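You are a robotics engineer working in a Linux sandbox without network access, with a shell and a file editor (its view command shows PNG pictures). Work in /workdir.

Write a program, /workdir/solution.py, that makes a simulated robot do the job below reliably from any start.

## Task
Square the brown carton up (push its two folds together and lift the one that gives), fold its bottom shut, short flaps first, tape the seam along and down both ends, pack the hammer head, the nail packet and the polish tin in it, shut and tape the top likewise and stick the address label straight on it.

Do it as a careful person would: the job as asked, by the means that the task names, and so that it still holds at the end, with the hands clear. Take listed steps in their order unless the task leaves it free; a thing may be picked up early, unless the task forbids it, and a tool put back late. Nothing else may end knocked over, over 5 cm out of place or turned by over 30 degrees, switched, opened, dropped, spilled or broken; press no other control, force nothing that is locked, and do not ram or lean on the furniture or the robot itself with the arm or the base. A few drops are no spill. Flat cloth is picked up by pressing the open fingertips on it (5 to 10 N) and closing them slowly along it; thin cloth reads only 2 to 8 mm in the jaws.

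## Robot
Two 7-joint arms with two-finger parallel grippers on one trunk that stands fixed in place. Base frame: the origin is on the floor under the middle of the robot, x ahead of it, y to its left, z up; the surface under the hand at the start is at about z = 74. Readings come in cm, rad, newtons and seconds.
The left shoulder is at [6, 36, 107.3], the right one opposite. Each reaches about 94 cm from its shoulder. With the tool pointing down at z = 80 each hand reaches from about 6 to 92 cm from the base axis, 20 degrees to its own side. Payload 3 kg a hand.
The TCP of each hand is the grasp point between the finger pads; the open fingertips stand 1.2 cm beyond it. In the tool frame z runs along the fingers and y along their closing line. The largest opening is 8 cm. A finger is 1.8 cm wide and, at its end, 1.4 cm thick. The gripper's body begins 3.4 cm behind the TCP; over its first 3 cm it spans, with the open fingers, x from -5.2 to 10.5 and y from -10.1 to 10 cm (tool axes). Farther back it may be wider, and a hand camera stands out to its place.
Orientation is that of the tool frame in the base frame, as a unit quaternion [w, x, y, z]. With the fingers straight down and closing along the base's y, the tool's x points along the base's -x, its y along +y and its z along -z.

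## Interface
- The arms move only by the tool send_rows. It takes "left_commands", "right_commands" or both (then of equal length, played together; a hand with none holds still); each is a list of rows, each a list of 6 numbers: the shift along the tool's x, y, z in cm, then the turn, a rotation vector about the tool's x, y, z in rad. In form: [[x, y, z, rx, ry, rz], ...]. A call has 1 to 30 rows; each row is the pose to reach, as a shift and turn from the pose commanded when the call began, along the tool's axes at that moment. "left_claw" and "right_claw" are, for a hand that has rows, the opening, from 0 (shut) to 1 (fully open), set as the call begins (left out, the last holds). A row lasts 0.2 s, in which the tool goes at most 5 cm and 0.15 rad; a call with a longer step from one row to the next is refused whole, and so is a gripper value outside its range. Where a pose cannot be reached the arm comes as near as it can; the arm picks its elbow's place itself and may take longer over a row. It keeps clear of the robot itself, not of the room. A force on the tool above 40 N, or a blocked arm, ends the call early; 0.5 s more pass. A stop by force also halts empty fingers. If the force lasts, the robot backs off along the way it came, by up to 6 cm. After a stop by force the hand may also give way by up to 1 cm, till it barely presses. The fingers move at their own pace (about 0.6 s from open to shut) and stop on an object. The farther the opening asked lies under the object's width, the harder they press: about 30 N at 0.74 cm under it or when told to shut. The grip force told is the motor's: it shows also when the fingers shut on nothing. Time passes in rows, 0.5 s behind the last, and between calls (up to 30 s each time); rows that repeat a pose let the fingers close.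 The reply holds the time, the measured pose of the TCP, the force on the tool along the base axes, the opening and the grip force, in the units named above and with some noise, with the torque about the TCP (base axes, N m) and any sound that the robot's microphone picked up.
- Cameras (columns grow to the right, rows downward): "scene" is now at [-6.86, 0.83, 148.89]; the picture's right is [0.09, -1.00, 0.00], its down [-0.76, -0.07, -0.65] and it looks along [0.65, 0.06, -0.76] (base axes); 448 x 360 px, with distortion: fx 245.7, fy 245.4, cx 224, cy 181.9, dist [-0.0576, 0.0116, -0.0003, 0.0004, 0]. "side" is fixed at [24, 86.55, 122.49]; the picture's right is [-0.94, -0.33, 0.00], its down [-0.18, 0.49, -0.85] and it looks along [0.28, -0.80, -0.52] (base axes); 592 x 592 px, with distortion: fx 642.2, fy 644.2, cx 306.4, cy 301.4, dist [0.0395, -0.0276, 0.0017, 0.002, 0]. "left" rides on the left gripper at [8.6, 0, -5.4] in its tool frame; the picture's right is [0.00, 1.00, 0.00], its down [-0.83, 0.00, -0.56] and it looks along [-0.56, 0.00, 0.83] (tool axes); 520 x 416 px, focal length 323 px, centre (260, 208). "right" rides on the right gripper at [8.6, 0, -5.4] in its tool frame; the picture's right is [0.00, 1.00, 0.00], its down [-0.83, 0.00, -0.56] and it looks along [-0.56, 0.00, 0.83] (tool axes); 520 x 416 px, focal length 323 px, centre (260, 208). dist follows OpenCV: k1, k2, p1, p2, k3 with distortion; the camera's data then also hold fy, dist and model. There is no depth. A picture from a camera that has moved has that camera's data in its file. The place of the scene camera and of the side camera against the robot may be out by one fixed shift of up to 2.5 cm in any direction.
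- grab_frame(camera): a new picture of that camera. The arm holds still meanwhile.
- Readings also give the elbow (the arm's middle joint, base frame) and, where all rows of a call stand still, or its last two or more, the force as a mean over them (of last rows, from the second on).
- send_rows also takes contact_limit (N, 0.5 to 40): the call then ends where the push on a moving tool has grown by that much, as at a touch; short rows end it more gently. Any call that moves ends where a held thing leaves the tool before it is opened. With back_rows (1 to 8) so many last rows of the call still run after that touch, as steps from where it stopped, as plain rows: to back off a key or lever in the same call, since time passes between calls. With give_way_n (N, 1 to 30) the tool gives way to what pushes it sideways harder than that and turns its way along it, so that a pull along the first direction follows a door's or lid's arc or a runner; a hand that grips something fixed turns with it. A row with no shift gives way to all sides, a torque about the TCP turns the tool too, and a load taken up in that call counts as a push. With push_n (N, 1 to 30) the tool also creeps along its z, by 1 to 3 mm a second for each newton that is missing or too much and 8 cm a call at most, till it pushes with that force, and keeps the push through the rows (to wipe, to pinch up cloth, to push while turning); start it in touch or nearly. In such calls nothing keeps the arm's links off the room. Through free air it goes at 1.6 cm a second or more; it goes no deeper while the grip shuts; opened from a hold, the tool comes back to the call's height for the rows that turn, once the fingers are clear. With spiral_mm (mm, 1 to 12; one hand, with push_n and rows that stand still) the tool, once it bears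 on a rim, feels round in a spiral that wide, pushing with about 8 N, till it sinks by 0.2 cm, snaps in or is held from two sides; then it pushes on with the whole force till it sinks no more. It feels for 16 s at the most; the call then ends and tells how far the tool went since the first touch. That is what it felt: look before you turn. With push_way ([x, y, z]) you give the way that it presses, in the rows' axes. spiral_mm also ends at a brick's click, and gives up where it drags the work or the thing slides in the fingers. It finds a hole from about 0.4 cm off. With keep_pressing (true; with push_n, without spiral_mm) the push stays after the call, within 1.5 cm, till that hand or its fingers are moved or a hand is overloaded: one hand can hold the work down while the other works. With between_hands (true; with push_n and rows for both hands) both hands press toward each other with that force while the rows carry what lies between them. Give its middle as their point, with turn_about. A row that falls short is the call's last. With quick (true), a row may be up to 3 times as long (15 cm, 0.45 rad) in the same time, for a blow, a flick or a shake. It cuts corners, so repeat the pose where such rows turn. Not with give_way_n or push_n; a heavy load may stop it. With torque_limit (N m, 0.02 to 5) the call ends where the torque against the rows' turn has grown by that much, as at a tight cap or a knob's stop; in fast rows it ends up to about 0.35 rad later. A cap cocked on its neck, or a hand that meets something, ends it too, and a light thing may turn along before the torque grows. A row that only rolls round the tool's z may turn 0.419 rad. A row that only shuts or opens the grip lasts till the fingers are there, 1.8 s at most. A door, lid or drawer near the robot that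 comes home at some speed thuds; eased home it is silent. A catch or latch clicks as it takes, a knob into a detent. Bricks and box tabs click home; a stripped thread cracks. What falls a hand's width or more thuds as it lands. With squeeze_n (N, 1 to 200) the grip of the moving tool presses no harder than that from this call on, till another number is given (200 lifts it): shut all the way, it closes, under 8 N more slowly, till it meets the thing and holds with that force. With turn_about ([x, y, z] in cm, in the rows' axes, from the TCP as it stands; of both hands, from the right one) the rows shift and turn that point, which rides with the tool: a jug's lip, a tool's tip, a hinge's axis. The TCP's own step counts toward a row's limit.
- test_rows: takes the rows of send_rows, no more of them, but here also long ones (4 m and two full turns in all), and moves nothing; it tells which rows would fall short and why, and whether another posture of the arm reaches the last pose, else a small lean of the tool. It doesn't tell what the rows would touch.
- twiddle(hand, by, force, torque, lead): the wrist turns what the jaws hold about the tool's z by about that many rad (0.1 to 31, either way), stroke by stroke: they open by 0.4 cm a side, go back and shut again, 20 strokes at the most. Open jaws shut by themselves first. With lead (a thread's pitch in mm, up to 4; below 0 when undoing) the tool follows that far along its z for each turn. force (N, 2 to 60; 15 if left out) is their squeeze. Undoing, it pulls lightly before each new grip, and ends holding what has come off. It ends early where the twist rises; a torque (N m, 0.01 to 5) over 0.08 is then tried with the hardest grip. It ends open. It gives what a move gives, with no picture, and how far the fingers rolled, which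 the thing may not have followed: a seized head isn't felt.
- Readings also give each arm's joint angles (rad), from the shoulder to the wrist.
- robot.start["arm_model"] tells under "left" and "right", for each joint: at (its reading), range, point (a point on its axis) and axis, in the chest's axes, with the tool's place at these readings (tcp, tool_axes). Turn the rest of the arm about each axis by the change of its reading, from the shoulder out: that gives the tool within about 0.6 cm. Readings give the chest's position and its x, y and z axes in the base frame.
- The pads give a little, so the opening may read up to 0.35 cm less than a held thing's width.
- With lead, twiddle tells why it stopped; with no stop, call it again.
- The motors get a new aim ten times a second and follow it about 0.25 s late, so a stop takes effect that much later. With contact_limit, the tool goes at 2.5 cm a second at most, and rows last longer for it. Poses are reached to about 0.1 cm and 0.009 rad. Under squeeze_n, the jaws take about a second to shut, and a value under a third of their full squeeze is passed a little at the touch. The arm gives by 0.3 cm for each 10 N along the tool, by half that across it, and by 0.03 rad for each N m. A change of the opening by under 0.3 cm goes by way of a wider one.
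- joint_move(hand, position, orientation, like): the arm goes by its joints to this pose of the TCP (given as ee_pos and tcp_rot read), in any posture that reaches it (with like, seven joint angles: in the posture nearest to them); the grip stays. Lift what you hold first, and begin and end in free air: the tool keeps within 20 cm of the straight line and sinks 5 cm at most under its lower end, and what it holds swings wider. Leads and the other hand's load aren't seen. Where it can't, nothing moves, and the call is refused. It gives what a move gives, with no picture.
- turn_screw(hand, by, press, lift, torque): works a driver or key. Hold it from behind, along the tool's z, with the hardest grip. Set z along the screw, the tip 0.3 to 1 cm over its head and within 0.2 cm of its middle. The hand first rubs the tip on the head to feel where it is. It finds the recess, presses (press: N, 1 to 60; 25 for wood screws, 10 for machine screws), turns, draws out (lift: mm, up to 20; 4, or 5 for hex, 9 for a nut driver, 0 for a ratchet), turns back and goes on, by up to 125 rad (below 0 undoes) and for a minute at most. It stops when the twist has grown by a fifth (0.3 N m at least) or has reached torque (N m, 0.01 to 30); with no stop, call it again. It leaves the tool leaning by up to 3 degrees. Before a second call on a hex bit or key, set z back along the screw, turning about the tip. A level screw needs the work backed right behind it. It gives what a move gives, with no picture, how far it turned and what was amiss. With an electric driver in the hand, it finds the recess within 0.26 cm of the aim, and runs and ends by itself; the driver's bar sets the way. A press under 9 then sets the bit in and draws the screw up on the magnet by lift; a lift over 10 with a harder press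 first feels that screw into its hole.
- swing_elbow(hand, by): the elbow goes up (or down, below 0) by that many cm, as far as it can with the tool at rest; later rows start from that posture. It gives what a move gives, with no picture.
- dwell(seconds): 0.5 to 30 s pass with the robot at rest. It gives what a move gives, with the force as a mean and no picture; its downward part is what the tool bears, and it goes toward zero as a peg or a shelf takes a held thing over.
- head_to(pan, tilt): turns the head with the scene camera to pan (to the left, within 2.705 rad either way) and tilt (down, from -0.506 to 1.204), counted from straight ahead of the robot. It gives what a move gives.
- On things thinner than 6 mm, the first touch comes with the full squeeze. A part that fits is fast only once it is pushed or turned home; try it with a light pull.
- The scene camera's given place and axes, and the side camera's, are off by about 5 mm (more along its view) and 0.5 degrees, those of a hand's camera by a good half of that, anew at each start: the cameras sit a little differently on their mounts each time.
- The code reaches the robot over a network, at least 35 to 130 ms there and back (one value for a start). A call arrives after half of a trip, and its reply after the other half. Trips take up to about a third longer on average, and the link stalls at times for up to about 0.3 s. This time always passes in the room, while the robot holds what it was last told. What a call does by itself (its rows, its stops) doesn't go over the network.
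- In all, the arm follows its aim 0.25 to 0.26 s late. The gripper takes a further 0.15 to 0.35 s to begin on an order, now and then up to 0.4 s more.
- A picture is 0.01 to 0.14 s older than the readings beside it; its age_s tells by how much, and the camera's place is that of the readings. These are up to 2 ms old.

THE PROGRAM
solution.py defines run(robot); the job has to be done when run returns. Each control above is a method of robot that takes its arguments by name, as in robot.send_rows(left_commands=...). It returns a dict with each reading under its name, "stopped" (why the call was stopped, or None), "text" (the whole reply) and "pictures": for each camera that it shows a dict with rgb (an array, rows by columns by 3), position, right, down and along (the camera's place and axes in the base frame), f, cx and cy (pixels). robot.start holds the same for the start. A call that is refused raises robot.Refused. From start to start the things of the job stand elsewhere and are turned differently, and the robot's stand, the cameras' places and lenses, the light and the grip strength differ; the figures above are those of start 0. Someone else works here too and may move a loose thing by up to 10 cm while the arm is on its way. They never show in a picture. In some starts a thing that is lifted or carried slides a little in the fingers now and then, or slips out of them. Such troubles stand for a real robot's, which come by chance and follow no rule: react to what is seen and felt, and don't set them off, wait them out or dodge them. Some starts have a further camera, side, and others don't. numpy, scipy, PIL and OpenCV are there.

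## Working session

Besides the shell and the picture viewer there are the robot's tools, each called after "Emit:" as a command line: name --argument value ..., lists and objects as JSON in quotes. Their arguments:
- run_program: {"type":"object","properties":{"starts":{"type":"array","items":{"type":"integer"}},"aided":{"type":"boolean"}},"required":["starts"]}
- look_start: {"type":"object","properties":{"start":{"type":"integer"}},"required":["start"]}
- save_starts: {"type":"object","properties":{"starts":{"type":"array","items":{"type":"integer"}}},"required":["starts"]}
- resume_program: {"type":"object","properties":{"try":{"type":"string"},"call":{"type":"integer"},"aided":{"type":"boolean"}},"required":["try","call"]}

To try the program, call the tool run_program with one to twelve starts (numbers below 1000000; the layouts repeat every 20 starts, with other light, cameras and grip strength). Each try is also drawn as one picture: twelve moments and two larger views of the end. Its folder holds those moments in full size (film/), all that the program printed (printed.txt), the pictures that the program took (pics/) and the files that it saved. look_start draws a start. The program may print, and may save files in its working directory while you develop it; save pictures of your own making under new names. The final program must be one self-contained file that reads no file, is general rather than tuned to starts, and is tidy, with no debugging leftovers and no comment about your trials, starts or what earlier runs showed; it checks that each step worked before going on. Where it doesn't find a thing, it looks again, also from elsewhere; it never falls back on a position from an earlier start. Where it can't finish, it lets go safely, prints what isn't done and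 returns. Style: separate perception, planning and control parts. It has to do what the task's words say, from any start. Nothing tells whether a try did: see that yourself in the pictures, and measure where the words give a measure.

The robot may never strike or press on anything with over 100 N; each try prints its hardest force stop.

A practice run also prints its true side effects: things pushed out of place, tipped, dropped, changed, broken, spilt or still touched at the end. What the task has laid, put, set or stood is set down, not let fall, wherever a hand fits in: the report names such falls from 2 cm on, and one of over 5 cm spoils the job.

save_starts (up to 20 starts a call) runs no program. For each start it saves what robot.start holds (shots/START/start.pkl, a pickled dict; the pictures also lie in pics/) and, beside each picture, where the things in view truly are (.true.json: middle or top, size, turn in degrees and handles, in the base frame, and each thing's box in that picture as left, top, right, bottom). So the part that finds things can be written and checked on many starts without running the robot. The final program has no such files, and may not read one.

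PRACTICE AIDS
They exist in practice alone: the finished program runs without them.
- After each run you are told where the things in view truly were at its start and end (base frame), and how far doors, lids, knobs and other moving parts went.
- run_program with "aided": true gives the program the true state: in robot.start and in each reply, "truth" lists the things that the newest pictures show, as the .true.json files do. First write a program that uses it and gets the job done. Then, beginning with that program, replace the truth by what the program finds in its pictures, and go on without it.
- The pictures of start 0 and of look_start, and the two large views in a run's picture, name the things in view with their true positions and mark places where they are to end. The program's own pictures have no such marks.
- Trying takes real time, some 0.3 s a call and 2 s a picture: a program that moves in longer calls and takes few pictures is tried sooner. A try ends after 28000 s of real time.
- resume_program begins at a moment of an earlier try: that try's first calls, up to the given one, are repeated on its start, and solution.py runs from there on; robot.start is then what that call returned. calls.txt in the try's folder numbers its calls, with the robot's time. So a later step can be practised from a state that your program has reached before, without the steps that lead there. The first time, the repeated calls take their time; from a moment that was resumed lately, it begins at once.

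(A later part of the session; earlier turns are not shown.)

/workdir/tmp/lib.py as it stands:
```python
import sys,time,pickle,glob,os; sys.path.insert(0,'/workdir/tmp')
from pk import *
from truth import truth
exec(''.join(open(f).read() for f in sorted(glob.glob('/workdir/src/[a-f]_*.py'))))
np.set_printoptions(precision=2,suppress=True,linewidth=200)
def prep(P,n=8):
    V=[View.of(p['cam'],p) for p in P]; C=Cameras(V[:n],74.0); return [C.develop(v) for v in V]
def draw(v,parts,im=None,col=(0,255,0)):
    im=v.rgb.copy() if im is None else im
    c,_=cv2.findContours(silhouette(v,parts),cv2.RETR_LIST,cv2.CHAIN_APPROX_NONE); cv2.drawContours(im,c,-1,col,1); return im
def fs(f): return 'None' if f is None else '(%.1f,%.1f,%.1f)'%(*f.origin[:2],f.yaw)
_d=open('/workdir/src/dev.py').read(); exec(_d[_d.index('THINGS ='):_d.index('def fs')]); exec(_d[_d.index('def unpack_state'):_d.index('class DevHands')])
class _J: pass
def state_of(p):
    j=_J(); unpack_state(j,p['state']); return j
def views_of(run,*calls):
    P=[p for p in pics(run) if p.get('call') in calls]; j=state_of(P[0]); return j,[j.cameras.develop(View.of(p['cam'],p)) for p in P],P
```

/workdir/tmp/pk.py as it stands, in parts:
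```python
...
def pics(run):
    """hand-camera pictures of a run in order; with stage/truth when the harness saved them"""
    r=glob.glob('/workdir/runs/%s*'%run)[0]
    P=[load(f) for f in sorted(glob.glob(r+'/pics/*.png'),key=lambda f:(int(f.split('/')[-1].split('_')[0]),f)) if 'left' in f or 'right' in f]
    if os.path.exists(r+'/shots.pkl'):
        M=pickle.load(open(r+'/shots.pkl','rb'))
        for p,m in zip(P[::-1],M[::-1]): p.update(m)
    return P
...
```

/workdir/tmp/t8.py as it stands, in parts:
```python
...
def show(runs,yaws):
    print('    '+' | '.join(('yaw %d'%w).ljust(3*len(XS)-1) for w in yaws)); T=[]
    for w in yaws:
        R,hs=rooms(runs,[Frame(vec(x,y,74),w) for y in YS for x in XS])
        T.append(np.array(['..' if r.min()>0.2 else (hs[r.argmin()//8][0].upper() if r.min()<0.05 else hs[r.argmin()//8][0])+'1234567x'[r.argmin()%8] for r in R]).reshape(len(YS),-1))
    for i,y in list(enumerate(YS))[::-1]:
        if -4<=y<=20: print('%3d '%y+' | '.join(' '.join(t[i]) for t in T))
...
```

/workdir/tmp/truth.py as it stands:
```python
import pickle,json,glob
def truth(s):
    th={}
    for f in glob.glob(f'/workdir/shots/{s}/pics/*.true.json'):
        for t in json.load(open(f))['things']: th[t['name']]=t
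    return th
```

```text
call 167 Trying to shut and tape the bottom: the tape gun is not to be seen.
call 192 Trying to shut and tape the bottom: the tape gun is not to be seen.
call 218 Trying to shut and tape the bottom: the tape gun is not to be seen.
call 243 shut and tape the bottom the tape gun is not to be seen

start 169: the program ran to its end; ended at 945 s after 359 calls; force stops 0; side effects: none; picture: runs/076_start169/film.png
truly, at the start (base frame, cm): brown carton middle [51.0, 19.0, 74.2], turned -90.0 degrees; hammer head middle [37.1, 41.7, 75.5], turned -105.0 degrees; brown carton inside top [47.0, 19.0, 81.3], turned -90.0 degrees; nail packet middle [50.7, 42.7, 75.4], turned 149.0 degrees; polish tin middle [36.3, -18.7, 75.6], turned 102.0 degrees; address label middle [61.3, 43.0, 81.5], turned -90.0 degrees; brown carton back bottom flap middle [42.9, 5.0, 75.1], turned to 0.0 degrees (shut 90.0, open 0.0); brown carton right bottom flap middle [43.3, 2.0, 74.4], turned to -0.0 degrees (shut 90.0, open 0.0); brown carton left bottom flap middle [43.2, 22.0, 74.8], turned to 0.0 degrees (shut 90.0, open 0.0); brown carton back wall middle [51.0, 5.0, 75.1], turned to 178.0 degrees (shut 90.0, open 0.0); brown carton left wall middle [51.0, 22.0, 74.8], turned to 2.0 degrees (shut 90.0, open 0.0); brown carton front bottom flap middle [42.9, 19.0, 74.2], turned to 0.0 degrees (shut 90.0, open 0.0); label feeder middle [65.1, 43.0, 77.7], turned -90.0 degrees; brown carton back top flap middle [59.1, 5.0, 75.1], turned to 0.0 degrees (shut 90.0, open 0.0); brown carton left top flap middle [58.7, 22.0, 74.8], turned to 0.0 degrees (shut 90.0, open 0.0); brown carton front top flap middle [59.1, 19.0, 74.2], turned to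 0.0 degrees (shut 90.0, open 0.0)
truly, at the end (base frame, cm): brown carton middle [50.7, 9.3, 85.6], turned 8.0 degrees; hammer head middle [39.0, 48.3, 75.5], turned -105.0 degrees; brown carton inside top [49.6, 16.4, 89.6], turned 8.0 degrees; nail packet middle [50.1, 45.5, 75.4], turned 148.0 degrees; polish tin middle [36.3, -18.7, 75.6], turned 102.0 degrees; address label middle [61.3, 43.0, 81.5], turned -90.0 degrees; brown carton right bottom flap middle [56.4, 17.5, 89.5], turned to 95.1 degrees (shut 90.0, open 0.0); brown carton left bottom flap middle [43.3, 15.4, 89.4], turned to 96.1 degrees (shut 90.0, open 0.0); brown carton right wall middle [60.0, 17.9, 85.6], turned to 87.9 degrees (shut 90.0, open 0.0); brown carton left wall middle [39.8, 15.0, 85.6], turned to 87.9 degrees (shut 90.0, open 0.0); brown carton front bottom flap middle [50.2, 12.8, 90.2], turned to 90.4 degrees (shut 90.0, open 0.0); brown carton back bottom flap middle [49.6, 20.1, 90.2], turned to 90.5 degrees (shut 90.0, open 0.0); brown carton back wall middle [49.1, 23.6, 85.6], turned to 92.1 degrees (shut 90.0, open 0.0); brown carton right top flap middle [60.0, 17.9, 77.9], turned to 0.0 degrees (shut 90.0, open 0.0); label feeder middle [65.1, 43.0, 77.7], turned -90.0 degrees; brown carton left top flap middle [39.8, 15.0, 77.9], turned to 0.0 degrees (shut 90.0, open 0.0)
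truly, parts that move: brown carton back bottom flap turns from 90 (shut) to 0 (open) degrees: 0 at the start, 0 to 90.5 on the way, 90.5 at the end; brown carton right bottom flap turns from 90 (shut) to 0 (open) degrees: -0 at the start, -0 to 157 on the way, 95.1 at the end; brown carton left bottom flap turns from 90 (shut) to 0 (open) degrees: 0 at the start, 0 to 158.8 on the way, 96.1 at the end; brown carton back wall turns from 90 (shut) to 0 (open) degrees: 178 at the start, 45 to 178 on the way, 92.1 at the end; brown carton left wall turns from 90 (shut) to 0 (open) degrees: 2 at the start, 2 to 135 on the way, 87.9 at the end; brown carton front bottom flap turns from 90 (shut) to 0 (open) degrees: 0 at the start, 0 to 90.6 on the way, 90.4 at the end; brown carton back top flap turns from 90 (shut) to 0 (open) degrees: 0 at the start, -0.2 to 1.8 on the way, 1.8 at the end; brown carton left top flap turns from 90 (shut) to 0 (open) degrees: 0 at the start, 0 to 0 on the way, 0 at the end
call 119 Trying to shut and tape the bottom: DROPPED.
tape [1.0, 1.0, 1.0]
done 359

start 174: the program ran to its end; ended at 860 s after 312 calls; force stops 0; side effects: none; picture: runs/076_start174/film.png
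truly, at the start (base frame, cm): brown carton middle [50.6, 18.0, 74.2], turned -71.0 degrees; hammer head middle [34.3, 25.9, 75.5], turned -97.0 degrees; brown carton inside top [46.8, 16.7, 81.3], turned -71.0 degrees; nail packet middle [40.7, 38.7, 75.4], turned -44.0 degrees; polish tin middle [39.0, -38.5, 75.6], turned 136.0 degrees; address label middle [53.4, 41.7, 81.5], turned -107.0 degrees; label feeder middle [57.0, 40.6, 77.7], turned -107.0 degrees; brown carton back bottom flap middle [47.5, 2.1, 75.1], turned to 0.0 degrees (shut 90.0, open 0.0); brown carton back wall middle [55.2, 4.8, 75.1], turned to 178.0 degrees (shut 90.0, open 0.0); brown carton back top flap middle [62.9, 7.5, 75.1], turned to 0.0 degrees (shut 90.0, open 0.0); brown carton left wall middle [49.6, 20.9, 74.8], turned to 2.0 degrees (shut 90.0, open 0.0); brown carton left bottom flap middle [42.3, 18.3, 74.8], turned to 0.0 degrees (shut 90.0, open 0.0); red tape gun middle [52.4, -21.6, 76.9], turned 10.0 degrees; brown carton left top flap middle [56.9, 23.4, 74.8], turned to 0.0 degrees (shut 90.0, open 0.0); brown carton front bottom flap middle [42.9, 15.3, 74.2], turned to 0.0 degrees (shut 90.0, open 0.0); brown carton front top flap middle [58.2, 20.7, 74.2], turned to 0.0 degrees (shut 90.0, open 0.0)
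truly, at the end (base frame, cm): brown carton middle [50.0, 3.4, 85.6], turned 7.0 degrees; hammer head middle [34.4, 30.9, 75.5], turned -97.0 degrees; brown carton inside top [49.1, 10.5, 89.6], turned 7.0 degrees; nail packet middle [42.7, 46.1, 75.4], turned -43.0 degrees; polish tin middle [39.0, -38.5, 75.6], turned 136.0 degrees; address label middle [53.4, 41.7, 81.5], turned -107.0 degrees; brown carton right bottom flap middle [56.0, 11.5, 89.5], turned to 95.3 degrees (shut 90.0, open 0.0); brown carton left bottom flap middle [42.8, 9.6, 89.4], turned to 96.4 degrees (shut 90.0, open 0.0); brown carton right wall middle [59.5, 11.9, 85.6], turned to 87.5 degrees (shut 90.0, open 0.0); brown carton left wall middle [39.3, 9.3, 85.6], turned to 87.5 degrees (shut 90.0, open 0.0); brown carton front bottom flap middle [49.6, 7.0, 90.2], turned to 90.4 degrees (shut 90.0, open 0.0); brown carton back bottom flap middle [49.3, 14.2, 90.2], turned to 90.5 degrees (shut 90.0, open 0.0); brown carton back wall middle [48.8, 17.7, 85.6], turned to 92.5 degrees (shut 90.0, open 0.0); brown carton right top flap middle [59.5, 11.8, 77.9], turned to -0.0 degrees (shut 90.0, open 0.0); leaflet middle [82.1, 10.5, 87.3], turned -91.0 degrees; brown carton left top flap middle [39.3, 9.3, 77.9], turned to 0.0 degrees (shut 90.0, open 0.0)
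truly, parts that move: brown carton back bottom flap turns from 90 (shut) to 0 (open) degrees: 0 at the start, -0.1 to 90.5 on the way, 90.5 at the end; brown carton back wall turns from 90 (shut) to 0 (open) degrees: 178 at the start, 45 to 178 on the way, 92.5 at the end; brown carton back top flap turns from 90 (shut) to 0 (open) degrees: 0 at the start, -0.5 to 1.3 on the way, 1 at the end; brown carton left wall turns from 90 (shut) to 0 (open) degrees: 2 at the start, 2 to 135 on the way, 87.5 at the end; brown carton left bottom flap turns from 90 (shut) to 0 (open) degrees: 0 at the start, 0 to 159.1 on the way, 96.4 at the end; brown carton left top flap turns from 90 (shut) to 0 (open) degrees: 0 at the start, 0 to 0 on the way, 0 at the end; brown carton front bottom flap turns from 90 (shut) to 0 (open) degrees: 0 at the start, 0 to 90.5 on the way, 90.4 at the end; brown carton front top flap turns from 90 (shut) to 0 (open) degrees: 0 at the start, -1.4 to 0.8 on the way, 0.3 at the end
call 16 Trying to square the carton up: the fingers do not meet the nail packet.
call 131 Trying to shut and tape the bottom: DROPPED.
tape [1.0, 1.0, 1.0]
done 312

start 176: the program ran to its end; ended at 707 s after 244 calls; force stops 1, the hardest at 40 N; side effects: none; picture: runs/076_start176/film.png
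truly, at the start (base frame, cm): hammer head middle [36.5, 31.6, 75.5], turned -180.0 degrees; brown carton inside top [51.8, 13.8, 81.3], turned 173.0 degrees; nail packet middle [46.3, 44.0, 75.4], turned -56.0 degrees; polish tin middle [31.4, -27.2, 75.6], turned 16.0 degrees; address label middle [60.0, 34.6, 81.5], turned -100.0 degrees; brown carton left top flap middle [53.4, 1.9, 74.8], turned to 0.0 degrees (shut 90.0, open 0.0); brown carton front top flap middle [50.4, 1.8, 74.2], turned to 0.0 degrees (shut 90.0, open 0.0); brown carton left wall middle [54.4, 9.5, 74.8], turned to 2.0 degrees (shut 90.0, open 0.0); brown carton back top flap middle [36.5, 3.5, 75.1], turned to 0.0 degrees (shut 90.0, open 0.0); brown carton left bottom flap middle [55.3, 17.2, 74.8], turned to 0.0 degrees (shut 90.0, open 0.0); label feeder middle [63.8, 33.9, 77.7], turned -100.0 degrees; brown carton back wall middle [37.5, 11.6, 75.1], turned to 178.0 degrees (shut 90.0, open 0.0); brown carton right top flap middle [33.6, 4.3, 74.4], turned to -0.0 degrees (shut 90.0, open 0.0); brown carton front bottom flap middle [52.4, 18.0, 74.2], turned to 0.0 degrees (shut 90.0, open 0.0); brown carton back bottom flap middle [38.5, 19.7, 75.1], turned to 0.0 degrees (shut 90.0, open 0.0); red tape gun middle [52.4, -26.6, 76.9], turned 10.0 degrees
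truly, at the end (base frame, cm): brown carton middle [47.5, 6.0, 85.6], turned 11.0 degrees; hammer head middle [36.5, 36.3, 75.5], turned 172.0 degrees; brown carton inside top [46.1, 13.0, 89.6], turned 11.0 degrees; nail packet middle [46.3, 44.0, 75.4], turned -56.0 degrees; polish tin middle [31.4, -27.2, 75.6], turned 16.0 degrees; address label middle [60.0, 34.6, 81.5], turned -100.0 degrees; brown carton right bottom flap middle [52.9, 14.5, 89.5], turned to 95.9 degrees (shut 90.0, open 0.0); brown carton left bottom flap middle [39.9, 11.6, 89.5], turned to 95.2 degrees (shut 90.0, open 0.0); brown carton right wall middle [56.4, 15.0, 85.6], turned to 87.3 degrees (shut 90.0, open 0.0); brown carton left wall middle [36.4, 11.1, 85.6], turned to 87.3 degrees (shut 90.0, open 0.0); brown carton back bottom flap middle [46.0, 16.7, 90.2], turned to 90.5 degrees (shut 90.0, open 0.0); brown carton front bottom flap middle [46.8, 9.5, 90.2], turned to 90.3 degrees (shut 90.0, open 0.0); brown carton back wall middle [45.3, 20.2, 85.6], turned to 92.7 degrees (shut 90.0, open 0.0); label feeder middle [63.8, 33.9, 77.7], turned -100.0 degrees; brown carton right top flap middle [56.4, 15.0, 77.9], turned to -0.0 degrees (shut 90.0, open 0.0); brown carton left top flap middle [36.4, 11.1, 77.9], turned to 0.0 degrees (shut 90.0, open 0.0)
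truly, parts that move: brown carton left top flap turns from 90 (shut) to 0 (open) degrees: 0 at the start, 0 to 0 on the way, 0 at the end; brown carton front top flap turns from 90 (shut) to 0 (open) degrees: 0 at the start, -0.2 to 1.7 on the way, 0.7 at the end; brown carton left wall turns from 90 (shut) to 0 (open) degrees: 2 at the start, 2 to 135 on the way, 87.3 at the end; brown carton back top flap turns from 90 (shut) to 0 (open) degrees: 0 at the start, -0.7 to 1.6 on the way, 1.6 at the end; brown carton left bottom flap turns from 90 (shut) to 0 (open) degrees: 0 at the start, 0 to 157.2 on the way, 95.2 at the end; brown carton back wall turns from 90 (shut) to 0 (open) degrees: 178 at the start, 45 to 178 on the way, 92.7 at the end; brown carton right top flap turns from 90 (shut) to 0 (open) degrees: -0 at the start, -0 to -0 on the way, -0 at the end; brown carton front bottom flap turns from 90 (shut) to 0 (open) degrees: 0 at the start, -0.1 to 90.5 on the way, 90.3 at the end
call 120 Trying to shut and tape the bottom: DROPPED.
tape [1.0, 1.0, 1.0]
done 244

start 177: the program ran to its end; ended at 963 s after 369 calls; force stops 0; side effects: none; picture: runs/076_start177/film.png
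truly, at the start (base frame, cm): hammer head middle [38.9, 34.8, 75.5], turned 63.0 degrees; brown carton inside top [31.6, 7.6, 81.3], turned -78.0 degrees; nail packet middle [47.8, 30.4, 75.4], turned 73.0 degrees; polish tin middle [44.8, -38.1, 75.6], turned -171.0 degrees; address label middle [60.2, 37.3, 81.5], turned -96.0 degrees; label feeder middle [64.0, 36.9, 77.7], turned -96.0 degrees; brown carton left top flap middle [42.4, 13.0, 74.8], turned to 0.0 degrees (shut 90.0, open 0.0); brown carton front top flap middle [43.4, 10.1, 74.2], turned to 0.0 degrees (shut 90.0, open 0.0); brown carton left wall middle [34.8, 11.4, 74.8], turned to 2.0 degrees (shut 90.0, open 0.0); red tape gun middle [47.4, -21.6, 76.9], turned 10.0 degrees; brown carton right top flap middle [46.6, -6.6, 74.4], turned to -0.0 degrees (shut 90.0, open 0.0); brown carton back top flap middle [46.3, -3.6, 75.1], turned to 0.0 degrees (shut 90.0, open 0.0); brown carton left bottom flap middle [27.3, 9.8, 74.8], turned to 0.0 degrees (shut 90.0, open 0.0); leaflet middle [79.7, 7.0, 87.3], turned -85.0 degrees; brown carton front bottom flap middle [27.5, 6.7, 74.2], turned to 0.0 degrees (shut 90.0, open 0.0); brown carton right wall middle [39.0, -8.2, 74.4], turned to 2.0 degrees (shut 90.0, open 0.0)
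truly, at the end (base frame, cm): brown carton middle [48.9, 6.5, 85.6], turned 13.0 degrees; hammer head middle [40.9, 37.0, 75.5], turned 63.0 degrees; brown carton inside top [47.3, 13.5, 89.6], turned 13.0 degrees; nail packet middle [48.0, 49.4, 75.4], turned 72.0 degrees; polish tin middle [44.8, -38.1, 75.6], turned -171.0 degrees; address label middle [60.2, 37.3, 81.5], turned -96.0 degrees; brown carton right bottom flap middle [54.0, 15.2, 89.5], turned to 95.2 degrees (shut 90.0, open 0.0); brown carton left bottom flap middle [41.1, 11.9, 89.4], turned to 96.2 degrees (shut 90.0, open 0.0); brown carton right wall middle [57.5, 15.9, 85.6], turned to 87.6 degrees (shut 90.0, open 0.0); brown carton left wall middle [37.6, 11.3, 85.6], turned to 87.6 degrees (shut 90.0, open 0.0); brown carton front bottom flap middle [48.1, 10.0, 90.2], turned to 90.4 degrees (shut 90.0, open 0.0); brown carton back bottom flap middle [47.0, 17.1, 90.2], turned to 90.5 degrees (shut 90.0, open 0.0); brown carton back wall middle [46.2, 20.6, 85.6], turned to 92.4 degrees (shut 90.0, open 0.0); label feeder middle [64.0, 36.9, 77.7], turned -96.0 degrees; brown carton right top flap middle [57.5, 15.8, 77.9], turned to -0.0 degrees (shut 90.0, open 0.0); brown carton left top flap middle [37.6, 11.3, 77.9], turned to 0.0 degrees (shut 90.0, open 0.0)
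truly, parts that move: brown carton left top flap turns from 90 (shut) to 0 (open) degrees: 0 at the start, 0 to 0 on the way, 0 at the end; brown carton front top flap turns from 90 (shut) to 0 (open) degrees: 0 at the start, -1 to 0.9 on the way, 0.3 at the end; brown carton left wall turns from 90 (shut) to 0 (open) degrees: 2 at the start, 2 to 135 on the way, 87.6 at the end; brown carton right top flap turns from 90 (shut) to 0 (open) degrees: -0 at the start, -0 to -0 on the way, -0 at the end; brown carton back top flap turns from 90 (shut) to 0 (open) degrees: 0 at the start, -0.4 to 1.8 on the way, 1.8 at the end; brown carton left bottom flap turns from 90 (shut) to 0 (open) degrees: 0 at the start, 0 to 158.8 on the way, 96.2 at the end; brown carton front bottom flap turns from 90 (shut) to 0 (open) degrees: 0 at the start, 0 to 90.5 on the way, 90.4 at the end; brown carton right wall turns from 90 (shut) to 0 (open) degrees: 2 at the start, 2 to 135 on the way, 87.6 at the end
call 134 Trying to shut and tape the bottom: DROPPED.
call 191 Trying to shut and tape the bottom: no hand gets at the tape gun.
tape [1.0, 1.0, 1.0]
done 369
```

```bash
cd /workdir; for s in 152 160 163 164 168 161 165 166 169 174 176 177; do echo "== $s"; grep -E "GUN|DROP at|TROUBLE" runs/076_start$s/log.txt | grep -v "TROUBLE DROPPED" | sed -E 's/\(the readings are[^)]*\); the commanded pose is now the measured one//; s/GUN (.*) \[-?[0-9]+, [-0-9, ]+\] \[/GUN \1 [/; s/.<lambda>., .recover., //; s/, .go., .move., .move.//' | cut -c1-150 | uniq | head -12; done
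```

```text
== 152
   DROP at 0.57
   GUN (2, '(53.2,-13.2,-20.4)') [1.58, 1.19] true [49.8, -12.0, 78.9] -21.0 90
   GUN (2, '(52.8,-13.7,-21.3)') [1.58, 1.2] true [49.3, -12.5, 78.9] -22.0 90
   GUN (2, '(49.4,-17.2,-22.3)') [1.56, 1.28] true [45.9, -15.9, 78.9] -23.0 90
   GUN (0, '(40.7,-25.9,-47.2)') [1.72, 1.38] true [40.8, -26.0, 76.9] -48.0 0
   GUN (0, '(45.6,-26.0,-47.4)') [1.75, 1.49] true [45.7, -26.0, 76.9] -48.0 0
   TROUBLE a move was stopped (stopped in row 8 (right hand): the force on the tool passed its limit at 40 N ) ['right_gun', 'push_gun']
   GUN (0, '(45.7,-26.1,-49.2)') [1.75, 1.5] true [45.7, -26.1, 76.9] -50.0 0
   TROUBLE a move was stopped (stopped in row 11 (right hand): the force on the tool passed its limit at 41 N ) ['right_gun', 'push_gun']
   GUN (0, '(45.1,-27.2,-51.8)') [1.75, 1.48] true [45.1, -27.2, 76.9] -53.0 0
   GUN (0, '(45.8,-24.4,-52.2)') [1.75, 1.49] true [45.8, -24.4, 76.9] -53.0 0
   TROUBLE a move was stopped (stopped in row 9 (right hand): the force on the tool passed its limit at 46 N ) ['right_gun', 'push_gun']
== 160
   DROP at 2.34
   TROUBLE a move was stopped (stopped in row 1 (left hand): the force on the tool passed its limit at 40 N ) ['shut_and_tape', 'run_gun', 'tape_far_e
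   GUN (0, '(75.3,25.3,-131.0)') [1.75, 1.52] true [75.4, 25.3, 76.9] -131.0 0
   TROUBLE no hand gets at the tape gun ['right_gun', 'push_gun', 'approach', 'check']
   GUN (0, '(75.4,25.3,-130.3)') [1.69, 1.57] true [75.4, 25.3, 76.9] -131.0 0
   TROUBLE no hand gets at the tape gun ['right_gun', 'push_gun', 'approach', 'check']
   GUN (0, '(75.5,25.3,-130.2)') [1.68, 1.58] true [75.4, 25.3, 76.9] -131.0 0
   TROUBLE no hand gets at the tape gun ['right_gun', 'push_gun', 'approach', 'check']
== 163
   TROUBLE the fingers do not meet the nail packet ['square_up', 'lay_out', 'clear_away', 'drag', 'check']
   DROP at 2.44
   GUN None [0.38, 0.16] true [80.9, 12.4, 81.6] -146.0 90
   TROUBLE the tape gun is not to be seen ['right_gun', 'look_for_gun', 'look_for_gun', 'check']
   GUN None [0.37, 0.19] true [80.9, 12.4, 81.6] -146.0 90
   TROUBLE the tape gun is not to be seen ['right_gun', 'look_for_gun', 'look_for_gun', 'check']
   GUN None [0.39, 0.18] true [80.9, 12.4, 81.6] -146.0 90
   TROUBLE the tape gun is not to be seen ['right_gun', 'look_for_gun', 'look_for_gun', 'check']
== 164
   DROP at 1.65
   GUN (0, '(74.0,7.7,-106.7)') [1.57, 1.34] true [73.7, 7.1, 76.9] -107.0 0
   TROUBLE an arm fell short ['right_gun', 'drag', 'approach', 'travel', 'move', 'move']
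   GUN (0, '(73.8,7.2,-107.1)') [1.56, 1.51] true [73.7, 7.1, 76.9] -107.0 0
   TROUBLE no hand gets at the tape gun ['right_gun', 'push_gun', 'approach', 'check']
   GUN (0, '(73.8,7.2,-106.9)') [1.57, 1.52] true [73.7, 7.1, 76.9] -107.0 0
   TROUBLE no hand gets at the tape gun ['right_gun', 'push_gun', 'approach', 'check']
   GUN (0, '(73.8,7.2,-106.8)') [1.57, 1.51] true [73.7, 7.1, 76.9] -107.0 0
   TROUBLE no hand gets at the tape gun ['right_gun', 'push_gun', 'approach', 'check']
== 168
   DROP at 2.72
   GUN None [0.0, 0.0] true [85.8, 20.6, 81.5] -151.0 90
   TROUBLE the tape gun is not to be seen ['right_gun', 'look_for_gun', 'look_for_gun', 'check']
   GUN None [0.0, 0.0] true [85.8, 20.6, 81.5] -151.0 90
   TROUBLE the tape gun is not to be seen ['right_gun', 'look_for_gun', 'look_for_gun', 'check']
   GUN None [0.0, 0.0] true [85.8, 20.6, 81.5] -151.0 90
   TROUBLE the tape gun is not to be seen ['right_gun', 'look_for_gun', 'look_for_gun', 'check']
   GUN None [0.0, 0.0] true [85.8, 20.6, 81.5] -151.0 90
   TROUBLE the tape gun is not to be seen ['right_gun', 'look_for_gun', 'look_for_gun', 'check']
== 161
   DROP at 0.33
   GUN (0, '(41.4,-18.5,-3.2)') [1.7, 1.35] true [41.5, -18.6, 76.9] -4.0 0
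   GUN (0, '(42.4,-23.1,30.9)') [1.69, 1.34] true [42.4, -23.1, 76.9] 31.0 0
   GUN (0, '(43.7,-18.3,30.8)') [1.7, 1.42] true [43.6, -18.4, 76.9] 30.0 0
   GUN (0, '(42.1,-13.6,-8.0)') [1.74, 1.4] true [42.1, -13.7, 76.9] -9.0 0
   GUN (0, '(42.7,-18.4,27.1)') [1.7, 1.39] true [42.7, -18.4, 76.9] 27.0 0
   GUN (0, '(45.9,-22.0,61.9)') [1.68, 1.39] true [45.8, -21.9, 76.9] 62.0 0
== 165
   DROP at 0.34
   GUN (1, '(63.0,5.0,8.9)') [1.73, 1.54] true [59.2, 5.4, 76.7] 9.0 176
   GUN (1, '(59.7,-5.2,8.4)') [1.62, 1.56] true [56.0, -4.8, 76.7] 9.0 176
   TROUBLE a move was stopped (stopped in row 17 (right hand): the held thing left the tool; the commanded pose is now the measured one) ['right_gun',
   GUN (0, '(80.2,-21.1,97.7)') [1.64, 1.46] true [80.2, -21.1, 76.9] 98.0 0
== 166
   DROP at 0.63
   GUN (1, '(62.0,-8.4,-60.3)') [1.39, 1.48] true [61.0, -4.9, 76.7] -60.0 176
   GUN (1, '(59.7,-16.5,-60.2)') [1.48, 1.42] true [58.7, -13.1, 76.7] -60.0 176
   GUN (1, '(60.3,-16.1,-9.8)') [1.6, 1.52] true [56.9, -14.5, 76.7] -9.0 176
   TROUBLE an arm fell short ['right_gun', 'turn_gun_over', 'set_down', 'shift']
   GUN (0, '(48.2,-11.3,10.6)') [1.72, 1.5] true [48.3, -11.3, 76.9] 10.0 0
== 169
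   DROP at 0.94
   GUN (1, '(72.5,-16.3,-113.1)') [1.48, 1.35] true [74.8, -13.5, 76.7] -112.0 176
   GUN (1, '(64.2,-13.6,-113.9)') [1.35, 1.41] true [66.5, -11.0, 76.7] -113.0 176
   GUN (1, '(63.4,-14.9,-69.1)') [1.47, 1.47] true [63.0, -11.3, 76.7] -69.0 176
   GUN (1, '(62.8,-17.4,-69.4)') [1.51, 1.44] true [62.4, -13.8, 76.7] -69.0 176
   GUN (1, '(63.5,-17.0,-23.1)') [1.61, 1.55] true [60.5, -14.8, 76.7] -22.0 176
   GUN (0, '(58.2,-16.6,-19.2)') [1.77, 1.5] true [58.2, -16.7, 76.9] -20.0 0
== 174
   TROUBLE the fingers do not meet the nail packet ['square_up', 'lay_out', 'clear_away', 'drag', 'check']
   DROP at 0.7
   GUN (1, '(65.2,-8.4,-101.2)') [1.41, 1.5] true [66.8, -5.3, 76.7] -100.0 176
   GUN (1, '(50.6,-23.0,-100.7)') [1.46, 1.58] true [52.2, -19.8, 76.7] -100.0 176
   GUN (1, '(51.4,-22.9,-43.3)') [1.47, 1.51] true [49.5, -19.9, 76.7] -43.0 176
   GUN (0, '(53.5,-21.8,-19.0)') [1.76, 1.46] true [53.6, -21.9, 76.9] -20.0 0
== 176
   DROP at 1.58
   GUN (0, '(64.5,8.4,-133.2)') [1.59, 1.6] true [64.3, 8.1, 76.9] -133.0 0
   GUN (0, '(57.8,-16.0,-132.6)') [1.7, 1.46] true [57.7, -16.0, 76.9] -133.0 0
== 177
   DROP at 0.61
   GUN (1, '(58.8,-10.6,-100.6)') [1.38, 1.49] true [60.4, -7.4, 76.7] -100.0 176
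   GUN (1, '(56.8,-14.5,-100.6)') [1.35, 1.46] true [58.4, -11.2, 76.7] -100.0 176
   TROUBLE no hand gets at the tape gun ['right_gun', 'push_gun', 'approach', 'check']
   GUN (1, '(56.8,-14.5,-100.3)') [1.36, 1.46] true [58.4, -11.2, 76.7] -100.0 176
   GUN (1, '(54.8,-18.5,-100.4)') [1.39, 1.46] true [56.4, -15.2, 76.7] -100.0 176
   GUN (1, '(53.7,-20.5,-12.0)') [1.53, 1.53] true [50.4, -18.8, 76.7] -12.0 176
   GUN (0, '(51.4,-16.8,10.8)') [1.73, 1.49] true [51.4, -16.8, 76.9] 10.0 0
```

```bash
cd /workdir; grep -v picture runs/076_start152/log.txt | awk '($1>=276 && $1<=283)||($1>=308 && $1<=311)||($1>=340 && $1<=350)||($1>=372 && $1<=375)' | sed -E 's/L\[[^R]*R/R/; s/; the comm.*//' | cut -c1-170; echo; grep -v picture runs/076_start164/log.txt | awk '($1>=146 && $1<=153)' | cut -c1-330;  echo; grep -v picture runs/076_start166/log.txt | awk '($1>=225 && $1<=229)' | cut -c1-300; grep -h "passed its limit" runs/076_start1{60,68,76}/log.txt | cut -c1-170; cat > tmp/v5.py <<'E'
from lib import *
show([p for p in pics('076_start152') if p.get('call') in (262,265,266,271,274,280,279)],3,0.8)
E
cd tmp; python v5.py
```

```text
278 s6 send   R[-10.5 -22.8 17.8] F[-0.1 -0.3 -0.5] T0.01 w7.92  
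280 s6 send   R[-10.4 -23.1  8.8] F[0.6 0.3 0.7] T0.01 w0.66  
281 s6 send   R[-10.3 -23.  4.3] F[-0.5 0.1 3.4] T0.09 w0.74 stopped in row 8 (right hand): the force on the tool passed its limit at 40 N (the readings are from after th
282 s6 send   R[-9. -22.1  8. ] F[-0.7 0.5 -0.6] T0.02 w0.70  
283 s6 send   R[ 8. -17.2 32.9] F[0.6 -0.9 0. ] T0.01 w7.99  
308 s6 send   R[-10.1 -22.9 17.8] F[0.1 0.1 0.6] T0.03 w7.99  
310 s6 send   R[-10. -22.9  8.8] F[-0.4 0.2 -0.1] T0.03 w0.67  
311 s6 send   R[-10.2 -23.4  4.2] F[-0.9 0.5 4.1] T0.07 w0.71 stopped in row 11 (right hand): the force on the tool passed its limit at 41 N (the readings are from after 
341 s6 send   L[-5.8 -35.9  8.4] F[0.4 0.3 -0.1] T0.02 w0.55  
342 s6 send c  L[-5.9 -36.  6.8] F[-0.3 -0.3 -0.4] T0.02 w0.55 stopped in row 9 (left hand): the force on the tool changed by as much as was asked
343 s6 send   L[-5.9 -36.  6.8] F[0.4 1. 4.9] T0.10 w0.55  
344 s6 send   L[-5.8 -36.  6.8] F[-0.5 1.7 9.2] T0.14 w0.55  
345 s6 send   L[-4.8 -33.3  6.8] F[-1. -0.5 7.3] T0.12 w0.48  
346 s6 send   L[-4.9 -33.1 21.4] F[-0.7 0.3 -0.1] T0.04 w0.53  
347 s6 send   L[-4.9 -33.1 21.4] F[-0.3 -0.2 -0.5] T0.03 w8.01  
349 s6 send   L[2.7 19.8 36.3] F[-0.3 -0.6 -0.6] T0.05 w8.01  
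350 s6 send   L[3.1 23.5 36.7] F[0.3 1.1 0.8] T0.05 w8.01  
372 s6 send   R[-9. -20.6 18. ] F[-0.1 0.  0.5] T0.07 w7.98  
374 s6 send   R[-9. -20.9  8.8] F[-0.1 0.1 0.2] T0.04 w0.56  
375 s6 send   R[-8.7 -20.6  4.2] F[0.6 0.7 4.7] T0.12 w0.60 stopped in row 9 (right hand): the force on the tool passed its limit at 46 N (the readings are from after the

147 s6 send   L[-2. 46. 35.2] F[-0.6 -0.6 0. ] T0.05 w8.00  
148 s6 send   R[15.8 -5.9 31.2] F[0.8 -0.1 -0.8] T0.02 w8.02  ['right hand out of reach, approached as far as the arm can: row 17 (row 17: the arm is stretched; short by 1.9 cm and 0.122 rad)']
149 s6 send   R[16.2 -5.8 30.1] F[0.8 0.3 -1. ] T0.04 w8.02  ['right hand out of reach, approached as far as the arm can: row 1 (row 1: the arm is stretched; short by 2.1 cm and 0.052 rad)']
150 s6 joint_move REFUSED it found no way there; nothing moved
151 s6 send   R[16.2 -5.8 30. ] F[0.4 0.2 0.2] T0.02 w8.02  ['right hand out of reach, approached as far as the arm can: row 1 (row 1: the arm is stretched; short by 1.7 cm and 0.105 rad)']
152 s6 send   R[16.5 -5.6 29.1] F[1.1 1.1 1.1] T0.02 w8.02  ['right hand out of reach, approached as far as the arm can: row 1 (row 1: the arm is stretched; short by 3.2 cm and 0.087 rad)']
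153 s6 send   L[-2.1 46. 37.1] F[-0.2 -0.5 -0.3] T0.05 w8.00 R[16.2 -5.7 30. ] F[0.7 0.2 0.6] T0.03 w8.02  ['right hand out of reach, approached as far as the arm can: row 2 (row 2: the arm is stretched; short by 1.1 cm and 0.0 rad)']

225 s6 send   R[-20. -27.9  6.8] F[-0.4 -0.4 -0.5] T0.33 w2.19  
226 s6 send c  R[-20.4 -27.9  3. ] F[1.1 -0.8 -0.5] T0.25 w2.16 stopped in row 12 (right hand): the force on the tool changed by as much as was asked; the commanded pose now lies on the row's line, as far along as the tool got ["stopped in row 12 (right hand): the force on the tool changed by as muc
227 s6 send   R[-20.5 -27.8  3. ] F[-0.3 -0.3 0.6] T0.02 w3.18  
228 s6 send   R[-20.6 -27.9 13.4] F[0.4 -0.8 0.1] T0.03 w3.18 LIM[2.9 0.2 -2.4 2.9 -1.1 -0. -1.7]  ['right hand out of reach, approached as far as the arm can: row 4 (row 4: joint 1 at its end (1 is at the shoulder); short by 3.5 cm and 0.0 rad)']
229 s6 send   R[-20.6 -27.9 13.4] F[-0.6 0.1 -0.7] T0.01 w3.18 LIM[2.9 0.2 -2.4 2.9 -1.1 -0. -1.7]  ['right hand out of reach, approached as far as the arm can: row 1 (row 1: joint 1 at its end (1 is at the shoulder); short by 3.6 cm and 0.0 rad)']
108 s6 send   L[-6.8 1.2 18. ] F[-1.8 1.2 7.7] T0.11 w6.47 R[16. -7. 38.1] F[0.5 0.5 -0.4] T0.04 w8.00 stopped in row 1 (left hand): the force on the tool passed its limi
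   TROUBLE a move was stopped (stopped in row 1 (left hand): the force on the tool passed its limit at 40 N (the readings are from after the stop); the commanded pose is 
19 s2 send   L[53.2 50.1 2.8] F[0.1 0.1 -0.3] T0.04 w0.59 stopped in row 6 (left hand): the force on the tool passed its limit at 40 N (the readings are from after the st
79 s5 send   L[-33.5 -11.1  4.7] F[-0.6 -0.5 0.8] T0.01 w0.72 stopped in row 7 (left hand): the force on the tool passed its limit at 40 N (the readings are from after th
```

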